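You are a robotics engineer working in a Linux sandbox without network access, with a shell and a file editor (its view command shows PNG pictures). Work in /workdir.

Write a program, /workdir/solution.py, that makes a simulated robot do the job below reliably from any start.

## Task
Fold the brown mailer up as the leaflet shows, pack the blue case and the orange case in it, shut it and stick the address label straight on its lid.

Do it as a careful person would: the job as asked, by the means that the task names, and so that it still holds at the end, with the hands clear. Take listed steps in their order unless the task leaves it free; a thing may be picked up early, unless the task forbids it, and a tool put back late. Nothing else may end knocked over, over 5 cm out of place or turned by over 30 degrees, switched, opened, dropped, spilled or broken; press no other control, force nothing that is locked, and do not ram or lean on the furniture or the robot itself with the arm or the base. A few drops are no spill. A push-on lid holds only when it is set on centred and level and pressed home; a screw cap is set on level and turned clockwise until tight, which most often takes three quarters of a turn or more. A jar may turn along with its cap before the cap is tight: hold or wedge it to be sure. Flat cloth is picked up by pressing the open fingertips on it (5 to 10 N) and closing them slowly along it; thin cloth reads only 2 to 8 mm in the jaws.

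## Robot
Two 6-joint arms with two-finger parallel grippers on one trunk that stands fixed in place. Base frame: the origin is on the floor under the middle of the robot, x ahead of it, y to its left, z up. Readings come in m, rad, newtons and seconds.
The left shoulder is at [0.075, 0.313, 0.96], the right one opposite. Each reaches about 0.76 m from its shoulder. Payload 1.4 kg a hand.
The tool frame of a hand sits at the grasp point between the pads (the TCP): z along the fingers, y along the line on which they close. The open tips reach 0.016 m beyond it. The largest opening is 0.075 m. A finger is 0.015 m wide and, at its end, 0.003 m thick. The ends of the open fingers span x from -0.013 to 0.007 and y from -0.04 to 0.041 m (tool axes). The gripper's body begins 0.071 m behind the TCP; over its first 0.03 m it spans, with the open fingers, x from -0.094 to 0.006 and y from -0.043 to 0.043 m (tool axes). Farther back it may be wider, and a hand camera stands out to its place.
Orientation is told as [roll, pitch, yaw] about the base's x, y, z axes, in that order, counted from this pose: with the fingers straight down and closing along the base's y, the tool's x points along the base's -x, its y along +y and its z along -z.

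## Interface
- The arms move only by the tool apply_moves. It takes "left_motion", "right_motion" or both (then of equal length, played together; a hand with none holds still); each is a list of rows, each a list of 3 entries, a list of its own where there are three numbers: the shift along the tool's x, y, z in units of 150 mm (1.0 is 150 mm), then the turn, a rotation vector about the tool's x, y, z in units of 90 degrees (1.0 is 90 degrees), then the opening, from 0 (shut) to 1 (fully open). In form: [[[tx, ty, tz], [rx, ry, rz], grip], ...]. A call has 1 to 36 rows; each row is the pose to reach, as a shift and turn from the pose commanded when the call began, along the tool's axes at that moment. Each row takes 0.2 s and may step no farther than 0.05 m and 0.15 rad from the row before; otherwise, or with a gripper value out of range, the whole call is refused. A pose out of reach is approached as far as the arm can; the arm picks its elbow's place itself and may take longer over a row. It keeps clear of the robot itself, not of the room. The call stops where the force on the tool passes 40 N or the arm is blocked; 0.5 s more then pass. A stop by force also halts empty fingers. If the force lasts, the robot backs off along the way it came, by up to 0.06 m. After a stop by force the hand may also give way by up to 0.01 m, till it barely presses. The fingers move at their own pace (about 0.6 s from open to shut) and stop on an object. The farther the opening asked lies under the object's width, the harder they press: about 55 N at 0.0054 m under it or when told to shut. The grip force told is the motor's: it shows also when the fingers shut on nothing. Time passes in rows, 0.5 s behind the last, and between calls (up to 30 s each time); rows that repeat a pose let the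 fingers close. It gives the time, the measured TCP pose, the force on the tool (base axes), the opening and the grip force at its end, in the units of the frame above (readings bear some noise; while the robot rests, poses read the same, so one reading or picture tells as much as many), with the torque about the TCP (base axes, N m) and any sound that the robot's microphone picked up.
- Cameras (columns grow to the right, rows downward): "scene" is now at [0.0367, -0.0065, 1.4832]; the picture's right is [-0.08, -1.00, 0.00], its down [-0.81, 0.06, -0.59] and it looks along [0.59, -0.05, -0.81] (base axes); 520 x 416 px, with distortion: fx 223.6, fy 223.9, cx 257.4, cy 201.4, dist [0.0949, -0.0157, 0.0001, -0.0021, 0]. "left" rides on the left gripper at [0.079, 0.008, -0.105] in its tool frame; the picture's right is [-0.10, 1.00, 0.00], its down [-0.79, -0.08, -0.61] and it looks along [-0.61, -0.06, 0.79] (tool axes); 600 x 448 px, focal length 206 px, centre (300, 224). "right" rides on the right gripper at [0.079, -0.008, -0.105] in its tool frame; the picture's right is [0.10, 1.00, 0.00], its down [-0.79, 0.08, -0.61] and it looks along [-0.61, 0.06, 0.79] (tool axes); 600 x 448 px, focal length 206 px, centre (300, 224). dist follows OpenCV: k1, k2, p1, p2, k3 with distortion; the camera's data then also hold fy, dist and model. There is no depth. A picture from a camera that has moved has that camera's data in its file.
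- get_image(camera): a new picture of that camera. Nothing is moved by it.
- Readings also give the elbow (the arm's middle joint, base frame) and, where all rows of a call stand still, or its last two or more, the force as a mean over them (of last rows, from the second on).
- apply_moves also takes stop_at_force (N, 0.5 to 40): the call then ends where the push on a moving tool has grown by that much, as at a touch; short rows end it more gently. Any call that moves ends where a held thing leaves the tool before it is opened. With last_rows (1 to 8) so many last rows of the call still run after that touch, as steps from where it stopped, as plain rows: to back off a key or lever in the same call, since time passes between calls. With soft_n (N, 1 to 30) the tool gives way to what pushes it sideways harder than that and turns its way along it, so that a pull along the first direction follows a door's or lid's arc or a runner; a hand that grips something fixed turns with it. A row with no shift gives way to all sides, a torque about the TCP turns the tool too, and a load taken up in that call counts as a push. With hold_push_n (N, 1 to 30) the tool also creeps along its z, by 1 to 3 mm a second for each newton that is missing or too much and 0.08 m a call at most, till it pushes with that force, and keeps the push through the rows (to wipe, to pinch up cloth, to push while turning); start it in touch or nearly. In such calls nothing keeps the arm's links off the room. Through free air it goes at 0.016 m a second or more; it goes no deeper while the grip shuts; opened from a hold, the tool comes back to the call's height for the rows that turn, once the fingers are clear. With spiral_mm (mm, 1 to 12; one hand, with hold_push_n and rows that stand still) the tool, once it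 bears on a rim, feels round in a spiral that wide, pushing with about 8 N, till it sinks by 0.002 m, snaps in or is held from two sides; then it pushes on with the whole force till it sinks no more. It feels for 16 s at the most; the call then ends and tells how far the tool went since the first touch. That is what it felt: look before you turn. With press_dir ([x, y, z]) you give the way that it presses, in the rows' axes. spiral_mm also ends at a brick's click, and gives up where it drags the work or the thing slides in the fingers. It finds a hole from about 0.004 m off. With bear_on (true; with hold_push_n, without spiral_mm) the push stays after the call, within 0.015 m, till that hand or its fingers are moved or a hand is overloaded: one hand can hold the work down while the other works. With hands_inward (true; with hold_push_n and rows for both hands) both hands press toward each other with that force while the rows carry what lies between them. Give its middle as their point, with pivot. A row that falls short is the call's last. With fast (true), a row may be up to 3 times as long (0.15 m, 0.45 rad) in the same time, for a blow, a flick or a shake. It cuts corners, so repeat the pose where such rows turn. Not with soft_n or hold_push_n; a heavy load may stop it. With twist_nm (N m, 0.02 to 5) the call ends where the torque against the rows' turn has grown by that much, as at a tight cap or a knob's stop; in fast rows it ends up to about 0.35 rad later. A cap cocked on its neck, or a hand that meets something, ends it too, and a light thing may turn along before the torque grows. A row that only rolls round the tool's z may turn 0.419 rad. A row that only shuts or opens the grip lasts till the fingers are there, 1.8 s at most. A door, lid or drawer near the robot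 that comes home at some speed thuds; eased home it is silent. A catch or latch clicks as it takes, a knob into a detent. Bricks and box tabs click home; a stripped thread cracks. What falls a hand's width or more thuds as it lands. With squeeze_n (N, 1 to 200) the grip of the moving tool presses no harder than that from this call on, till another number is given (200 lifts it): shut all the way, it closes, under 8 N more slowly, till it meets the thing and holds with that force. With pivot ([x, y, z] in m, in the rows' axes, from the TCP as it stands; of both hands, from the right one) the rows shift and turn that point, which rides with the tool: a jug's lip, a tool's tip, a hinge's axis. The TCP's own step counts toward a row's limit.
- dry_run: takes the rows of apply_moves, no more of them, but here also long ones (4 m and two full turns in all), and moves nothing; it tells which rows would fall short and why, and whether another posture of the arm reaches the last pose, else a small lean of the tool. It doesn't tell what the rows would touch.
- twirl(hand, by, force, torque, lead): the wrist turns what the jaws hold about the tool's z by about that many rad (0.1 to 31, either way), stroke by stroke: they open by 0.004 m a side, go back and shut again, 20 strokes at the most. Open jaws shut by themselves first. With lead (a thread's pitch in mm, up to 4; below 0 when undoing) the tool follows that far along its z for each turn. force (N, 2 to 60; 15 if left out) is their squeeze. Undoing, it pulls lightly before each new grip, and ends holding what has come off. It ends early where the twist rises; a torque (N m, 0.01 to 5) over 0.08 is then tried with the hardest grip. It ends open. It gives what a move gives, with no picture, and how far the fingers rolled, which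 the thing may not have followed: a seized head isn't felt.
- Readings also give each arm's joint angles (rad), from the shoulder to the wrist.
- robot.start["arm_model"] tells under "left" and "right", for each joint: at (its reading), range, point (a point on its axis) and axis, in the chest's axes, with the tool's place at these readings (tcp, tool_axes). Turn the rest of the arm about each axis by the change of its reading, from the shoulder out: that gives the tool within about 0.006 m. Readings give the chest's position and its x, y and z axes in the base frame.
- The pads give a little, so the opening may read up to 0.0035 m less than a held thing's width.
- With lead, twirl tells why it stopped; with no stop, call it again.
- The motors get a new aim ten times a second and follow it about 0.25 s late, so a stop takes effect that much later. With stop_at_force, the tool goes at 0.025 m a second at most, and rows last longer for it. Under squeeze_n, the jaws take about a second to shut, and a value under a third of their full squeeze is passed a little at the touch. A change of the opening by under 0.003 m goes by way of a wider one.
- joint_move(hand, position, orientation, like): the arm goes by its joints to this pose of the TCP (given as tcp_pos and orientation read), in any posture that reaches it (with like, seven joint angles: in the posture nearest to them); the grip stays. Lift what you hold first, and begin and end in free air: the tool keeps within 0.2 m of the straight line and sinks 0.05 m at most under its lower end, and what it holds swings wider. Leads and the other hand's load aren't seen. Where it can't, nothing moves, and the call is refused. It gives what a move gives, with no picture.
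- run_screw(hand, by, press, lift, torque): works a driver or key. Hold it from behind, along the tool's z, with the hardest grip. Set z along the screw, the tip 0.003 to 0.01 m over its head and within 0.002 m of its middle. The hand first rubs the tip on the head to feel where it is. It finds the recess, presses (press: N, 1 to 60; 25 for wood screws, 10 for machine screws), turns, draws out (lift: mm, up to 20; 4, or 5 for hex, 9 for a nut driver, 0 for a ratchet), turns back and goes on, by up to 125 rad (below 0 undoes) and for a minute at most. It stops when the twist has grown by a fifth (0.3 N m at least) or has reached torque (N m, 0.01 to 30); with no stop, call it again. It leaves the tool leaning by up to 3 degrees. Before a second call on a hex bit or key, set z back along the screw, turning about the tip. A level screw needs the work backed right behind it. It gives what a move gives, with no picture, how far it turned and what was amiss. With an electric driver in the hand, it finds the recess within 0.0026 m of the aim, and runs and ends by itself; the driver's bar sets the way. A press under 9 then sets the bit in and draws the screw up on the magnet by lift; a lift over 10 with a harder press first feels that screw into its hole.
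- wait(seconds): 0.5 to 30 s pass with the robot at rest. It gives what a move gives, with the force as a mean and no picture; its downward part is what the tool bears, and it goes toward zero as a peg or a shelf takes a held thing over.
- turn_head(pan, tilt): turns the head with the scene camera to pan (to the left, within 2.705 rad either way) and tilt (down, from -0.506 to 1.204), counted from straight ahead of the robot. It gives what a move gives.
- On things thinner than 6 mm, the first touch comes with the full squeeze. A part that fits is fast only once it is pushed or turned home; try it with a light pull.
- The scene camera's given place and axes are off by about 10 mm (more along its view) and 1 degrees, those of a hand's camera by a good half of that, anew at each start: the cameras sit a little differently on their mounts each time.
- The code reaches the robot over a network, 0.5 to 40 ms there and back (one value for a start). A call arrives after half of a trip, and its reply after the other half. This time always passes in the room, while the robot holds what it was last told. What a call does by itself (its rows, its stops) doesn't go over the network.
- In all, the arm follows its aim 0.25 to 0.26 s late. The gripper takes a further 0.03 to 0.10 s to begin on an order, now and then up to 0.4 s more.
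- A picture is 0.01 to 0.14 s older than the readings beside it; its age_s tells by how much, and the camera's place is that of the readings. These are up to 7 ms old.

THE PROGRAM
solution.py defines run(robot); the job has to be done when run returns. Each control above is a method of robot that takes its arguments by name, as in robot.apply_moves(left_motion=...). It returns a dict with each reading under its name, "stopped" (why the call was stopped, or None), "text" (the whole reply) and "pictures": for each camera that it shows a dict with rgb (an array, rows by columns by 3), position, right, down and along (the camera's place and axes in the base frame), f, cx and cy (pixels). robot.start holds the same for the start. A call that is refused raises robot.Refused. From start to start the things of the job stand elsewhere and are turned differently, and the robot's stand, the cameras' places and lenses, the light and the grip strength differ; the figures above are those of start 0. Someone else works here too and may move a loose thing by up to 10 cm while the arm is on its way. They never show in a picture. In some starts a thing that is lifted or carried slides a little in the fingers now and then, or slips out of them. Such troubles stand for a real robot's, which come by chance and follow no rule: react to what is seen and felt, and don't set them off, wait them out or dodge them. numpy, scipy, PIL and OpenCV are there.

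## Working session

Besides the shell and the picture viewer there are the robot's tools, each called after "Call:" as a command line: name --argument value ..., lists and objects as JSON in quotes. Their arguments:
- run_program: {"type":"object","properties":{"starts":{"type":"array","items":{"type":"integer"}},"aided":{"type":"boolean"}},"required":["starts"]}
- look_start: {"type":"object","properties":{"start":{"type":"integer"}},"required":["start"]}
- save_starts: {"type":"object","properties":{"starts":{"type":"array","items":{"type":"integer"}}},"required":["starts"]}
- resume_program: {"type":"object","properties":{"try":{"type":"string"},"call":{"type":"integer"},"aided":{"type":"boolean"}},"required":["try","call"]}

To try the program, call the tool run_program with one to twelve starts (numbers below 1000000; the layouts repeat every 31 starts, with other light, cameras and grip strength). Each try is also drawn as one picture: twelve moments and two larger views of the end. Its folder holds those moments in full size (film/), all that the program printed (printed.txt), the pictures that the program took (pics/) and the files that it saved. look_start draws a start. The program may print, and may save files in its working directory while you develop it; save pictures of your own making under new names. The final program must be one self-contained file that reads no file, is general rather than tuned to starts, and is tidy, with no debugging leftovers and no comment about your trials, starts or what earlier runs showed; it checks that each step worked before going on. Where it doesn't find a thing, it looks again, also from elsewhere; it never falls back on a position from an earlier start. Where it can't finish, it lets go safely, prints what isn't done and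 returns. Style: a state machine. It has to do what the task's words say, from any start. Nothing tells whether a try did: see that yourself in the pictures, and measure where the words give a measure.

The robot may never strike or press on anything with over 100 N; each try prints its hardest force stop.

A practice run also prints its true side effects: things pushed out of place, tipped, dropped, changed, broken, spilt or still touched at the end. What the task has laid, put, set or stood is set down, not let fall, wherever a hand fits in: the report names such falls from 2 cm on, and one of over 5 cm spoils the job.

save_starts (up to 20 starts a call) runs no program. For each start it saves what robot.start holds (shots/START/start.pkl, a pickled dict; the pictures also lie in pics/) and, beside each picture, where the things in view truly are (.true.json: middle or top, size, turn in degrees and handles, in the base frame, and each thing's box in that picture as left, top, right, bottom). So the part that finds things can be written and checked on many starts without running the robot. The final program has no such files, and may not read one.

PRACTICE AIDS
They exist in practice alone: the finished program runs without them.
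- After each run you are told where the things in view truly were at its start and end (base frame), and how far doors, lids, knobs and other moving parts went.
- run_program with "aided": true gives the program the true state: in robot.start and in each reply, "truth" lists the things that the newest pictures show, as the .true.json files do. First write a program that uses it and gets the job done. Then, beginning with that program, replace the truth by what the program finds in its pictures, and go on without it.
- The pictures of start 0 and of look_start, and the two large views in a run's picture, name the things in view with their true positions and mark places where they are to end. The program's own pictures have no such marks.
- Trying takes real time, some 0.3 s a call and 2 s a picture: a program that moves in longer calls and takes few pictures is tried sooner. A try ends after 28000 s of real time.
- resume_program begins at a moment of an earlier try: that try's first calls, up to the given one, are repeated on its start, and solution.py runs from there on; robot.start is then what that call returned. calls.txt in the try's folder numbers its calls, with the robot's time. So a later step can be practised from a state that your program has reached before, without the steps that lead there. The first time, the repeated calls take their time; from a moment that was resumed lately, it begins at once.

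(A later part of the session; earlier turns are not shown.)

```bash
cd /workdir; ls; ls runs | tail -5; cat mk.sh; cat l; wc -l src/*.py dev/*.py; cat /tmp/e2.py
```

```text
__pycache__
dev
l
mk.sh
my
pics
runs
shots
solution.py
src
start0
048_start13
049_start13
050_start13
051_start13
052_start13
#!/bin/bash
# experiment build: library + dev helpers + stdin, then a kinematic smoke test
cd /workdir; cat - > /tmp/exp.py; cat src/[a-d]_*.py dev/x.py /tmp/exp.py > solution.py; python dev/fake.py $1 2>&1 | tail -${2:-25}
#!/bin/bash
cat $(ls -d /workdir/runs/*|tail -1)/log.txt | cut -c1-260; tail -1 $(ls -d /workdir/runs/*|tail -1)/calls.txt
   95 src/a_geom.py
  138 src/b_rig.py
  121 src/c_model.py
  108 src/d_plan.py
   81 dev/base0.py
   28 dev/cal.py
   13 dev/cal2.py
   32 dev/fake.py
   25 dev/kin0.py
   11 dev/lay.py
   10 dev/opt.py
   20 dev/show.py
   16 dev/stiff.py
   21 dev/t1.py
   64 dev/t2.py
   34 dev/t3.py
   34 dev/t4.py
   14 dev/t5.py
   37 dev/t6.py
   13 dev/t7.py
   18 dev/t8.py
   13 dev/t9.py
   43 dev/view.py
  273 dev/x.py
 1262 total
def run(robot):
    b=X(robot,CAL[13]); b.restore('/workdir/runs/046_start13/under.pkl'); b.watch=('front','back'); m0=b.m
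    m=b.m=Mailer(0.44,0.11,-57*DEG)
    w=b['left'].goal; w1=turned(w,m0.middle,EZ*(m.yaw-m0.yaw),m.middle-m0.middle)
    w2=at_tip(m.at(-187,-20,118),rot(m.way(-22*DEG,0,0))@toolq(m,180,5,0,1),0,push=[0,0,.3])
    b.mv('left',w.but([0,0,.03]),w1.but([0,0,.04]),w2,step=0.02); b.pic('scene'); b.rep('lifted','left')
    c,Q=plane(b) if not FAKE else (m.at(-4,3,50),rot_z(m.yaw-.08)@rot_y(.31)@rot_x(-.21))
    R=toolq(m,-95,29,35,1); G=at_tip(c+Q@[.042,-.074,0],R,.9)
    b.go('right',G.but(-R[:,2]*.055),m=None); b.mv('right',G,step=0.015); b.pic('right'); b.pic('scene'); b.rep('around','right'); w3=at_tip(m.at(-192,-12,55),rot(m.way(-16*DEG,0,0))@toolq(m,180,16,0,1),0); b.move({'right':G.but(grip=0),'left':w3},step=0.012,rest=1); b.rep('pinched','right')
    w=b['left'].goal; b.mv('left',w.but(grip=.3),rest=1); b.mv('left',w.but(-w.R[:,2]*.04,grip=.3)); b.pic('scene'); b.rep('handed','right'); b.keep('handed')
    if not FAKE: c,Q=plane(b); log('grasp',Q.T@(b['right'].tip()-c)*1000)
    m=b.m=Mailer(0.425,0.08,-66*DEG)
    P=lambda *a,**k:plate_pinch(b.m,*a,x=42,gam=35,r=24,**k); mv=lambda *w,**k:b.mv('right',*w,**k)
    mv(P(20,8,up=10),step=0.015); b.pic('scene'); b.rep('low','right')
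    hold_at(b,'left',-25,85,[(m,P(20,8)),(m,P(82,2))],('back','lid')); b.m=m; b.rep('held','right')
    for th in (35,60,82):
        mv(P(th,3,push=2*np.array([np.sin(th*DEG),np.cos(th*DEG)])+th/20*np.array([np.cos(th*DEG),-np.sin(th*DEG)])),step=0.015); b.rep('plate %d'%th,'right')
    unhold(b,'left',0.02); b.m=m; b.go('left',PARK['left'],m=None); b.pic('scene'); b.rep('alone','right'); b.keep('plate')
    mv(P(84,2,up=10)); ws=[]
    for k in np.linspace(0,1,7): b.m=about_crease(m,-66-84*k,to=m.at(0,49.4,0)[:2]*(1-k)+k*np.array([.41,.11])); ws.append(P(86,2,up=10))
    mv(*ws); b.pic('scene'); b.rep('spun','right')
    for th,f in((88,(0,-2)),(95,(1.5,-6)),(108,(1,-6)),(120,(0,-6)),(132,(-1,-5)),(143,(-1.5,-5))):
        mv(P(th,0,push=f),step=0.012); b.rep('plate %d'%th,'right')
    b.take(robot.wait(seconds=6)); b.pic('scene'); b.rep('held','right')
    mv(P(120,0,push=(0,-3)),P(90,0,up=8)); b.rep('back','right'); m2=b.m; ws=[]
    for k in np.linspace(0,1,6): b.m=about_crease(m2,-150+72*k,to=m2.at(0,49.4,0)[:2]*(1-k**3)+k**3*np.array([.48,.06])); ws.append(P(84-32*k**.5,2,up=10))
    mv(*ws); mv(P(36,4,up=4),P(20,24,push=(0,-2)),P(0,52,push=(0,-3)),P(0,75,push=(0,-4)),P(0,92,push=(0,-5)),step=0.015); b.pic('scene'); b.rep('up','right'); b.keep('walls')
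```

```bash
cd /workdir; cat src/a_geom.py src/b_rig.py
```

```text
import cv2
import numpy as np
from scipy.ndimage import gaussian_filter1d
from scipy.optimize import least_squares
from scipy.sparse.csgraph import dijkstra
from scipy.spatial.transform import Rotation

# ---------------------------------------------------------------- geometry

TABLE = 0.74
HANDS = ("left", "right")
SIDE = {"left": 1, "right": -1}
OTHER = {"left": "right", "right": "left"}
DOWN = np.diag([-1.0, 1.0, -1.0])
EX, EY, EZ = np.eye(3)
DEG = np.pi / 180


def rot_x(a):
    c, s = np.cos(a), np.sin(a)
    return np.array([[1, 0, 0], [0, c, -s], [0, s, c]])


def rot_y(a):
    c, s = np.cos(a), np.sin(a)
    return np.array([[c, 0, s], [0, 1, 0], [-s, 0, c]])


def rot_z(a):
    c, s = np.cos(a), np.sin(a)
    return np.array([[c, -s, 0], [s, c, 0], [0, 0, 1]])


def rot(vector):
    return cv2.Rodrigues(np.asarray(vector, float))[0]


def rotvec(R):
    return Rotation.from_matrix(R).as_rotvec()


def unit(v):
    v = np.asarray(v, float)
    return v / np.linalg.norm(v)


def wrap(a, period=2 * np.pi):
    return (a + period / 2) % period - period / 2


def aim(fingers, camera_side):
    """Tool axes with the fingers along one direction and the camera toward another."""
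    z = unit(fingers)
    y = unit(np.cross(z, camera_side))
    return np.array([np.cross(y, z), y, z]).T


# ---------------------------------------------------------------- arm kinematics

Q_LOW = np.array([-2.583, -1.536, 0.45, -1.536, 0.035, -2.059])
Q_HIGH = np.array([3.019, 2.059, 3.054, 1.536, 3.107, 2.059])
UPPER, FORE, FORE_BEND = 0.264, np.hypot(0.245, 0.06), np.arctan2(0.06, 0.245)
WRIST = np.array([0.044, 0, 0.1663])


def shoulder(hand):
    return np.array([0.06, 0.3 * SIDE[hand], 0.96])


def joints_for(hand, p, R):
    """Joint angles that give a tool pose, or come nearest to it."""
    s = SIDE[hand]
    w = p - R @ WRIST - shoulder(hand)
    pan = np.arctan2(w[1], w[0])
    M = rot_z(-pan) @ R @ DOWN
    pitch, lean, roll = np.arctan2(M[0, 2], M[2, 2]), -np.arcsin(M[1, 2]), np.arctan2(M[1, 0], M[1, 1])
    r, z = np.hypot(w[0], w[1]) - 0.02 + 0.074 * np.sin(pitch), w[2] + 0.074 * np.cos(pitch)
    bend = np.arccos(np.clip((r * r + z * z - UPPER ** 2 - FORE ** 2) / (2 * UPPER * FORE), -1, 1))
    q2 = np.arctan2(r, z) - np.arctan2(FORE * np.sin(bend), UPPER + FORE * np.cos(bend))
    q3 = bend + FORE_BEND
    return np.array([-s * pan, q2, q3, pitch - q2 - q3 + np.pi, np.pi / 2 + s * lean, s * roll])


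def chain(hand, q):
    """Tool position and axes at some joint angles, with a point on each joint's axis and its direction."""
    s = SIDE[hand]
    R = rot_z(-s * q[0])
    points, axes = [shoulder(hand), shoulder(hand) + R @ [0.02, 0, 0]], [-s * EZ] + [R[:, 1]] * 3
    for angle, link in ((q[1], [0, 0, UPPER]), (q[2] - np.pi / 2, [0.245, 0, 0.06]), (q[3] - np.pi / 2, [0, 0, -0.074])):
        R = R @ rot_y(angle)
        points.append(points[-1] + R @ link)
    axes.append(s * R[:, 0])
    R = R @ rot_x(s * (q[4] - np.pi / 2)) @ rot_z(s * q[5])
    axes.append(s * R[:, 2])
    return points[-1] + R @ DOWN @ WRIST, R @ DOWN, np.array(points + points[-1:]), np.array(axes)


# ---------------------------------------------------------------- moving the arms

OPENING = 0.075
TIP = 0.016
STIFFNESS = np.array([80.0, 80.0, 80.0, 11.0, 10.0, 10.0])
FRICTION_LAG = np.array([3.0, 7.5, 6.0, 4.5, 4.5, 4.5]) * 1e-3


class Trouble(Exception):
    """A step could not be done."""


class Way:
    """A waypoint: true tool position and axes, the opening, and the force that the fingertips are to exert."""

    def __init__(self, p, R, grip, push=(0, 0, 0)):
        self.p, self.R, self.grip, self.push = np.array(p, float), R, grip, np.array(push, float)

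    def but(self, shift=(0, 0, 0), grip=None, push=None):
        return Way(self.p + shift, self.R, self.grip if grip is None else grip, self.push if push is None else push)

    def toward(self, other, t):
        return Way(self.p + (other.p - self.p) * t, self.R @ rot(rotvec(self.R.T @ other.R) * t),
                   self.grip + (other.grip - self.grip) * t, self.push + (other.push - self.push) * t)


def at_tip(point, R, grip=0.0, finger=0, push=(0, 0, 0)):
    """The waypoint that puts the end of a finger (+1, -1; 0 for their middle) at a point."""
    return Way(point - R @ [0, finger * grip * OPENING / 2, TIP], R, grip, push)


class Arm:
    """One arm: what it was last told, and how its readings map to where it truly is."""

    def __init__(self, hand, reply):
        self.hand = hand
        self.offsets, self.shift = np.zeros(6), np.zeros(3)
        self.mount_p, self.mount_R = np.zeros(3), np.eye(3)
        self.trend = np.zeros(6)
        self.update(reply)
        self.resync(self.gap / OPENING)

    def update(self, reply):
        h = self.hand
        self.read = (np.array(reply[h + "_tcp_pos"], float),
                     Rotation.from_euler("xyz", reply[h + "_orientation"]).as_matrix() @ DOWN)
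        self.force = np.array(reply[h + "_wrist_force"], float)
        self.gap = float(reply[h + "_finger_gap"])

    def resync(self, grip):
        self.told = self.read
        self.goal = Way(*self.pose, min(grip, 1.0))
        self.last_q = joints_for(self.hand, *self.read)

    @property
    def pose(self):
        p, R = chain(self.hand, joints_for(self.hand, *self.read) + self.offsets)[:2]
        return p + self.shift, R

    def tip(self, finger=0):
        p, R = self.pose
        return p + R @ [0, finger * self.gap / 2, TIP]

    def joint_margin(self, way):
        q = joints_for(self.hand, way.p - self.shift, way.R) - self.offsets
        return min((q - Q_LOW).min(), (Q_HIGH - q).min())

    def order(self, way):
        """The pose to command for a waypoint, allowing for the joints' offsets, softness and friction."""
        q = joints_for(self.hand, way.p - self.shift, way.R)
        p, R, points, axes = chain(self.hand, q)
        torque = np.sum(axes * np.cross(p + R[:, 2] * TIP - points, way.push), 1)
        q = q - self.offsets + torque / STIFFNESS
        self.trend = np.clip(self.trend + (q - self.last_q) / FRICTION_LAG, -1, 1)
        self.last_q = q
        return chain(self.hand, q + self.trend * FRICTION_LAG)[:2]


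class Rig:
    """Both arms and the cameras."""

    def __init__(self, robot):
        self.robot = robot
        self.reply = robot.start
        self.arms = {h: Arm(h, robot.start) for h in HANDS}

    def __getitem__(self, hand):
        return self.arms[hand]

    def take(self, reply):
        self.reply = reply
        for arm in self.arms.values():
            arm.update(reply)

    def move(self, paths, step=0.035, turn=0.11, ramp=2.0, rest=0, **options):
        """Lead one or both hands through waypoints, in step with each other. Tells whether they got there."""
        paths = {h: path if isinstance(path, list) else [path] for h, path in paths.items()}
        last = {h: self[h].goal for h in paths}
        ways = []
        for i in range(max(map(len, paths.values()))):
            goal = {h: path[min(i, len(path) - 1)] for h, path in paths.items()}
            n = max(max(np.linalg.norm(goal[h].p - last[h].p) / step, np.linalg.norm(rotvec(last[h].R.T @ goal[h].R)) / turn,
                        np.linalg.norm(goal[h].push - last[h].push) / ramp) for h in paths)
            n = max(1, int(np.ceil(n - 1e-6)))
            ways += [{h: last[h].toward(goal[h], k / n) for h in paths} for k in range(1, n + 1)]
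            last = goal
        rows, before = [], {h: Way(*self[h].told, self[h].goal.grip) for h in paths}
        for way in ways + ways[-1:] * rest:
            row = {h: Way(*self[h].order(way[h]), way[h].grip) for h in paths}
            n = max(max(np.linalg.norm(row[h].p - before[h].p) / 0.049,
                        np.linalg.norm(rotvec(before[h].R.T @ row[h].R)) / 0.148) for h in paths)
            n = max(1, int(np.ceil(n)))
            rows += [{h: before[h].toward(row[h], k / n) for h in paths} for k in range(1, n + 1)]
            before = row
        for first in range(0, len(rows), 36):
            if not self._play(rows[first:first + 36], options):
                return False
        for h in paths:
            self[h].goal = last[h]
        return True

    def _play(self, rows, options):
        motion = {}
        for h in rows[0]:
            p, R = self[h].told
            motion[h + "_motion"] = [[(R.T @ (row[h].p - p) / 0.15).tolist(), (rotvec(R.T @ row[h].R) / (np.pi / 2)).tolist(),
                                      float(np.clip(row[h].grip, 0, 1))] for row in rows]
        self.take(self.robot.apply_moves(**motion, **options))
        text = self.reply["text"]
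        done = self.reply["stopped"] is None and "out of reach" not in text and "robot's body" not in text
        for h, row in rows[-1].items():
            if done:
                self[h].told = row.p, row.R
            else:
                self[h].resync(row.grip)
        return done
```

```bash
cd /workdir; cat src/c_model.py src/d_plan.py
```

```text
# ---------------------------------------------------------------- shapes of the mailer and the arms

CARD = 0.003
FLOOR_X, FLOOR_Y, EAR_X, WALL = 83.3, 49.4, 80.0, 55.2
LID_X, LID_Y, FLAP_Y = 72.0, 104.7, 200.2


def both_ways(half):
    return half + [(-x, y) for x, y in half[::-1] if x]


def panel_table():
    """Each panel: its parent, a point and the axis of its crease, and its outline in the flat blank (mm)."""
    panels = {
        "floor": (None, (0, 0), EX, both_ways([(FLOOR_X, -FLOOR_Y), (FLOOR_X, FLOOR_Y)])),
        "front": ("floor", (0, -FLOOR_Y), -EX, both_ways([(0, -93.5), (8, -97), (12, -104), (80, -104), (80, -FLOOR_Y)])),
        "back": ("floor", (0, FLOOR_Y), EX, both_ways([(80, FLOOR_Y), (80, LID_Y)])),
        "lid": ("back", (0, LID_Y), EX, both_ways([(LID_X, LID_Y), (LID_X, FLAP_Y)])),
        "flap": ("lid", (0, FLAP_Y), EX, both_ways([(67.3, FLAP_Y), (67.3, 225), (64.5, 237), (57, 245), (45, 248)]))}
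    ear = [(80, 52.7), (120, 52.7), (124.3, 57), (124.3, 87), (100, 101), (80, 102.5)]
    at_sides = {
        "front ear": ("front", EAR_X, [(x, -y) for x, y in ear[::-1]]),
        "back ear": ("back", EAR_X, ear),
        "outer": ("floor", FLOOR_X, [(FLOOR_X, -51.2), (138.5, -51.2), (138.5, 51.2), (FLOOR_X, 51.2)]),
        "top": ("outer", 138.5, [(138.5, -47), (145, -47), (145, 47), (138.5, 47)]),
        "inner": ("top", 145, [(145, -46.7), (198.3, -44), (198.3, -9), (201, -9), (201, 9), (198.3, 9), (198.3, 44), (145, 46.7)]),
        "wing": ("lid", LID_X, [(72, 107), (80, 108), (90, 113.5), (105, 128.5), (117, 147), (117, 176.5), (72, 193)])}
    for hand in HANDS:
        s = -SIDE[hand]
        for name, (parent, crease, outline) in at_sides.items():
            parent = parent if parent in panels else hand + " " + parent
            panels[hand + " " + name] = (parent, (s * crease, 0), -s * EY, [(s * x, y) for x, y in outline[::s]])
    return {name: (parent, np.array([*point, 500 * CARD]) / 1000, axis, np.array([[x, y, 500 * CARD] for x, y in outline]) / 1000)
            for name, (parent, point, axis, outline) in panels.items()}


PANELS = panel_table()


class Mailer:
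    """Where the mailer is and how far each crease is folded. Its x runs to its right side, its y to the lid."""

    def __init__(self, x, y, yaw, folds=None):
        self.x, self.y, self.yaw = x, y, yaw
        self.folds = dict.fromkeys(PANELS, 0.0) | (folds or {})

    @property
    def middle(self):
        return np.array([self.x, self.y, TABLE])

    def at(self, x, y, z):
        """A point given in the mailer's own millimetres."""
        return self.middle + self.way(x, y, z) / 1000

    def way(self, x, y, z):
        return rot_z(self.yaw) @ np.array([x, y, z], float)

    def aim(self, fingers, camera_side):
        return rot_z(self.yaw) @ aim(fingers, camera_side)

    def own(self, point):
        return (point - self.middle) @ rot_z(self.yaw) * 1000

    def folded(self, folds):
        return Mailer(self.x, self.y, self.yaw, self.folds | folds)

    def frames(self):
        """For each panel the turn and shift that take it from the flat blank to its place in the room."""
        frames = {None: (rot_z(self.yaw), self.middle)}
        for name, (parent, point, axis, _) in PANELS.items():
            R, t = frames[parent]
            turn = rot(axis * self.folds[name])
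            frames[name] = R @ turn, t + R @ (point - turn @ point)
        del frames[None]
        return frames

    def outlines(self):
        return {name: PANELS[name][3] @ R.T + t for name, (R, t) in self.frames().items()}


def polygon_distance(points, outline):
    """Distance of plane points from a polygon, below zero inside it."""
    a, d = outline[None, :, :2], (np.roll(outline, -1, 0) - outline)[None, :, :2]
    w = points[:, None, :2] - a
    t = np.clip(np.sum(w * d, 2) / np.sum(d * d, 2), 0, 1)
    distance = np.linalg.norm(w - t[..., None] * d, axis=2).min(1)
    crossing = ((w[..., 1] < 0) != (w[..., 1] < d[..., 1])) & (w[..., 0] < w[..., 1] * d[..., 0] / (d[..., 1] + 1e-12))
    return np.where(crossing.sum(1) % 2, -distance, distance)


def finger_balls():
    """Balls (x, y, z, radius) that fill one finger, with its pad in the plane y = 0."""
    balls = []
    for z, flare in ((14.5, -7), (11, -11), (6, -16), (0, -21), (-8, -28), (-18, -37), (-30, -49), (-44, -66), (-60, -90)):
        r = min(1.5 + 0.13 * (14.5 - z), 11)
        balls += [(x, r, z, r) for x in np.linspace(flare + r, 6 - r, 2 + int((6 - flare) / (2 * r + 2)))]
    return np.array(balls + [(x, 11, -78, 13) for x in np.linspace(-81, -7, 4)]) / 1000


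FINGER_BALLS = finger_balls()
HAND_BALLS = np.array([(x, y, -86, 16) for x in (-78, -55, -32, -10) for y in (-28, -9, 9, 28)]
                      + [(-44, 0, z, 31) for z in (-112, -135, -160, -185)]
                      + [(x, 0, -105, 12) for x in (0, 20, 40, 60)] + [(82, 0, -115, 27)]) / 1000


def arm_balls(hand, way):
    """Balls that fill an arm at a waypoint."""
    finger = FINGER_BALLS + [0, way.grip * OPENING / 2, 0, 0]
    balls = np.vstack([finger, finger * [1, -1, 1, 1], HAND_BALLS])
    balls[:, :3] = balls[:, :3] @ way.R.T + way.p
    points, axes = chain(hand, joints_for(hand, way.p, way.R))[2:]
    outward = SIDE[hand] * axes[4]
    links = [(*(points[4] + outward * d), 0.033) for d in (0.04, 0.065)] + [(*(points[3] + points[4]) / 2 + outward * 0.035, 0.036)]
    links += [(*(points[3] + (points[2] - points[3]) * t), 0.042 + 0.015 * t) for t in np.linspace(0, 1, 8)]
    return np.vstack([balls, links])


def gap_between(a, b):
    return (np.linalg.norm(a[:, None, :3] - b[None, :, :3], axis=2) - a[:, 3:] - b[:, 3]).min()


# ---------------------------------------------------------------- finding a way through the room

PARK = {h: Way([0.3, 0.42 * SIDE[h], 1.0], DOWN, 1.0) for h in HANDS}
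TRUNK_X, TRUNK_Z = 0.16, 0.87


class Block:
    """An upright box: the middle of its top, its length along its own x and y, and its turn."""

    def __init__(self, top, size, yaw):
        self.top, self.size, self.yaw = np.array(top, float), np.array(size, float), yaw

    def distance(self, points):
        own = (points - self.top) @ rot_z(self.yaw)
        out = np.c_[abs(own[:, :2]) - self.size / 2, own[:, 2]]
        return np.linalg.norm(np.maximum(out, 0), axis=1) + np.minimum(out.max(1), 0)


class Space:
    """What one arm has to keep clear of."""

    def __init__(self, arm, blocks, mailer=None, other=None):
        self.arm, self.hand, self.blocks = arm, arm.hand, dict(blocks)
        self.frames = mailer.frames() if mailer else {}
        self.other = arm_balls(OTHER[arm.hand], other) if other else None

    def gaps(self, way):
        """The room that is left at a waypoint, to each thing."""
        balls = arm_balls(self.hand, way)
        points, radius = balls[:, :3], balls[:, 3]
        gaps = {"joints": 0.4 * self.arm.joint_margin(way), "table": (points[:, 2] - radius).min() - TABLE,
                "trunk": (np.maximum(points[:, 0] - TRUNK_X, points[:, 2] - TRUNK_Z) - radius).min() + 0.01}
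        for name, block in self.blocks.items():
            gaps[name] = (block.distance(points) - radius).min()
        for name, (R, t) in self.frames.items():
            own = (points - t) @ R
            height = abs(own[:, 2] - CARD / 2)
            near = height - radius < 0.04
            if near.any():
                aside = np.maximum(polygon_distance(own[near], PANELS[name][3]), 0)
                gaps[name] = (np.hypot(aside, height[near]) - radius[near]).min() - CARD / 2
        if self.other is not None:
            gaps["other arm"] = gap_between(balls, self.other) - 0.01
        return gaps

    def gap(self, way, but=()):
        return min(gap for name, gap in self.gaps(way).items() if name not in but)

    def line(self, a, b):
        """Waypoints from one pose to another: straight for the tool when they are close, else for the joints."""
        qa, qb = joints_for(self.hand, a.p, a.R), joints_for(self.hand, b.p, b.R)
        n = int(max(np.linalg.norm(b.p - a.p) / 0.025, abs(qb - qa).max() / 0.09)) + 1
        steps = np.linspace(0, 1, n + 1)[1:]
        if abs(qb - qa).max() < 0.9 and np.allclose(a.R, b.R):
            return [a.toward(b, t) for t in steps]
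        return [Way(*chain(self.hand, qa + (qb - qa) * t)[:2], a.grip + (b.grip - a.grip) * t) for t in steps]

    def route(self, start, goal, margin=0.02):
        """A short clear chain of lines between two poses: by way of poses above and behind them, else of random ones."""
        if self.arm.joint_margin(goal) < -0.02:
            raise Trouble("a pose is out of the %s arm's reach" % self.hand)
        ends = [(end, min(margin, self.gap(end) - 0.002)) for end in (start, goal)]

        def clear(way):
            return self.gap(way) >= min([margin] + [gap + 0.1 * np.linalg.norm(way.p - end.p) for end, gap in ends])

        detours = [end.but(EZ * up - end.R[:, 2] * back + EY * SIDE[self.hand] * out) for end in (start, goal)
                   for up, back, out in ((0.04, 0, 0), (0, 0.05, 0), (0.04, 0.08, 0), (0.1, 0, 0), (0.05, 0.02, 0.1))]
        detours += [Way([x, y * SIDE[self.hand], z], DOWN, goal.grip) for x, y, z in ((0.3, 0.42, 1.0), (0.33, 0.25, 0.95))]
        nodes, checked = [start, goal], {}
        random = np.random.default_rng(0)
        qa, qb = joints_for(self.hand, start.p, start.R), joints_for(self.hand, goal.p, goal.R)
        for spread in (0.1, 0.2, 0.3, 0.5, 0.7, 0):
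            nodes += [way for way in detours if clear(way)]
            ways = self._search(nodes, checked, clear)
            if ways:
                return ways
            detours = [Way(*chain(self.hand, np.clip(qa + (qb - qa) * t + random.normal(0, spread, 6), Q_LOW + 0.08, Q_HIGH - 0.08))[:2],
                           goal.grip) for t in np.clip(random.uniform(-0.3, 1.3, 30), 0, 1)]
        raise Trouble("the %s arm finds no clear way" % self.hand)

    def _search(self, nodes, checked, clear):
        """The shortest way from the first node to the second, testing lines only as they come into question."""
        joints = np.array([joints_for(self.hand, way.p, way.R) for way in nodes]) * [1.5, 1.5, 1.5, 1, 1, 0.4]
        cost = np.linalg.norm(joints[:, None] - joints, axis=2) + 0.2
        for leg in checked:
            if not checked[leg]:
                cost[leg] = np.inf
        for _ in range(120):
            length, before = dijkstra(cost, indices=0, return_predecessors=True)
            if not np.isfinite(length[1]):
                break
            legs, i = [], 1
            while i:
                legs.insert(0, (before[i], i))
                i = before[i]
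            for leg in legs:
                if leg not in checked:
                    ways = self.line(nodes[leg[0]], nodes[leg[1]])
                    order = sorted(range(len(ways)), key=lambda k: (k % 4, k))
                    checked[leg] = ways if all(clear(ways[k]) for k in order) else None
                if not checked[leg]:
                    cost[leg] = np.inf
                    break
            else:
                return [way for leg in legs for way in checked[leg]]
```

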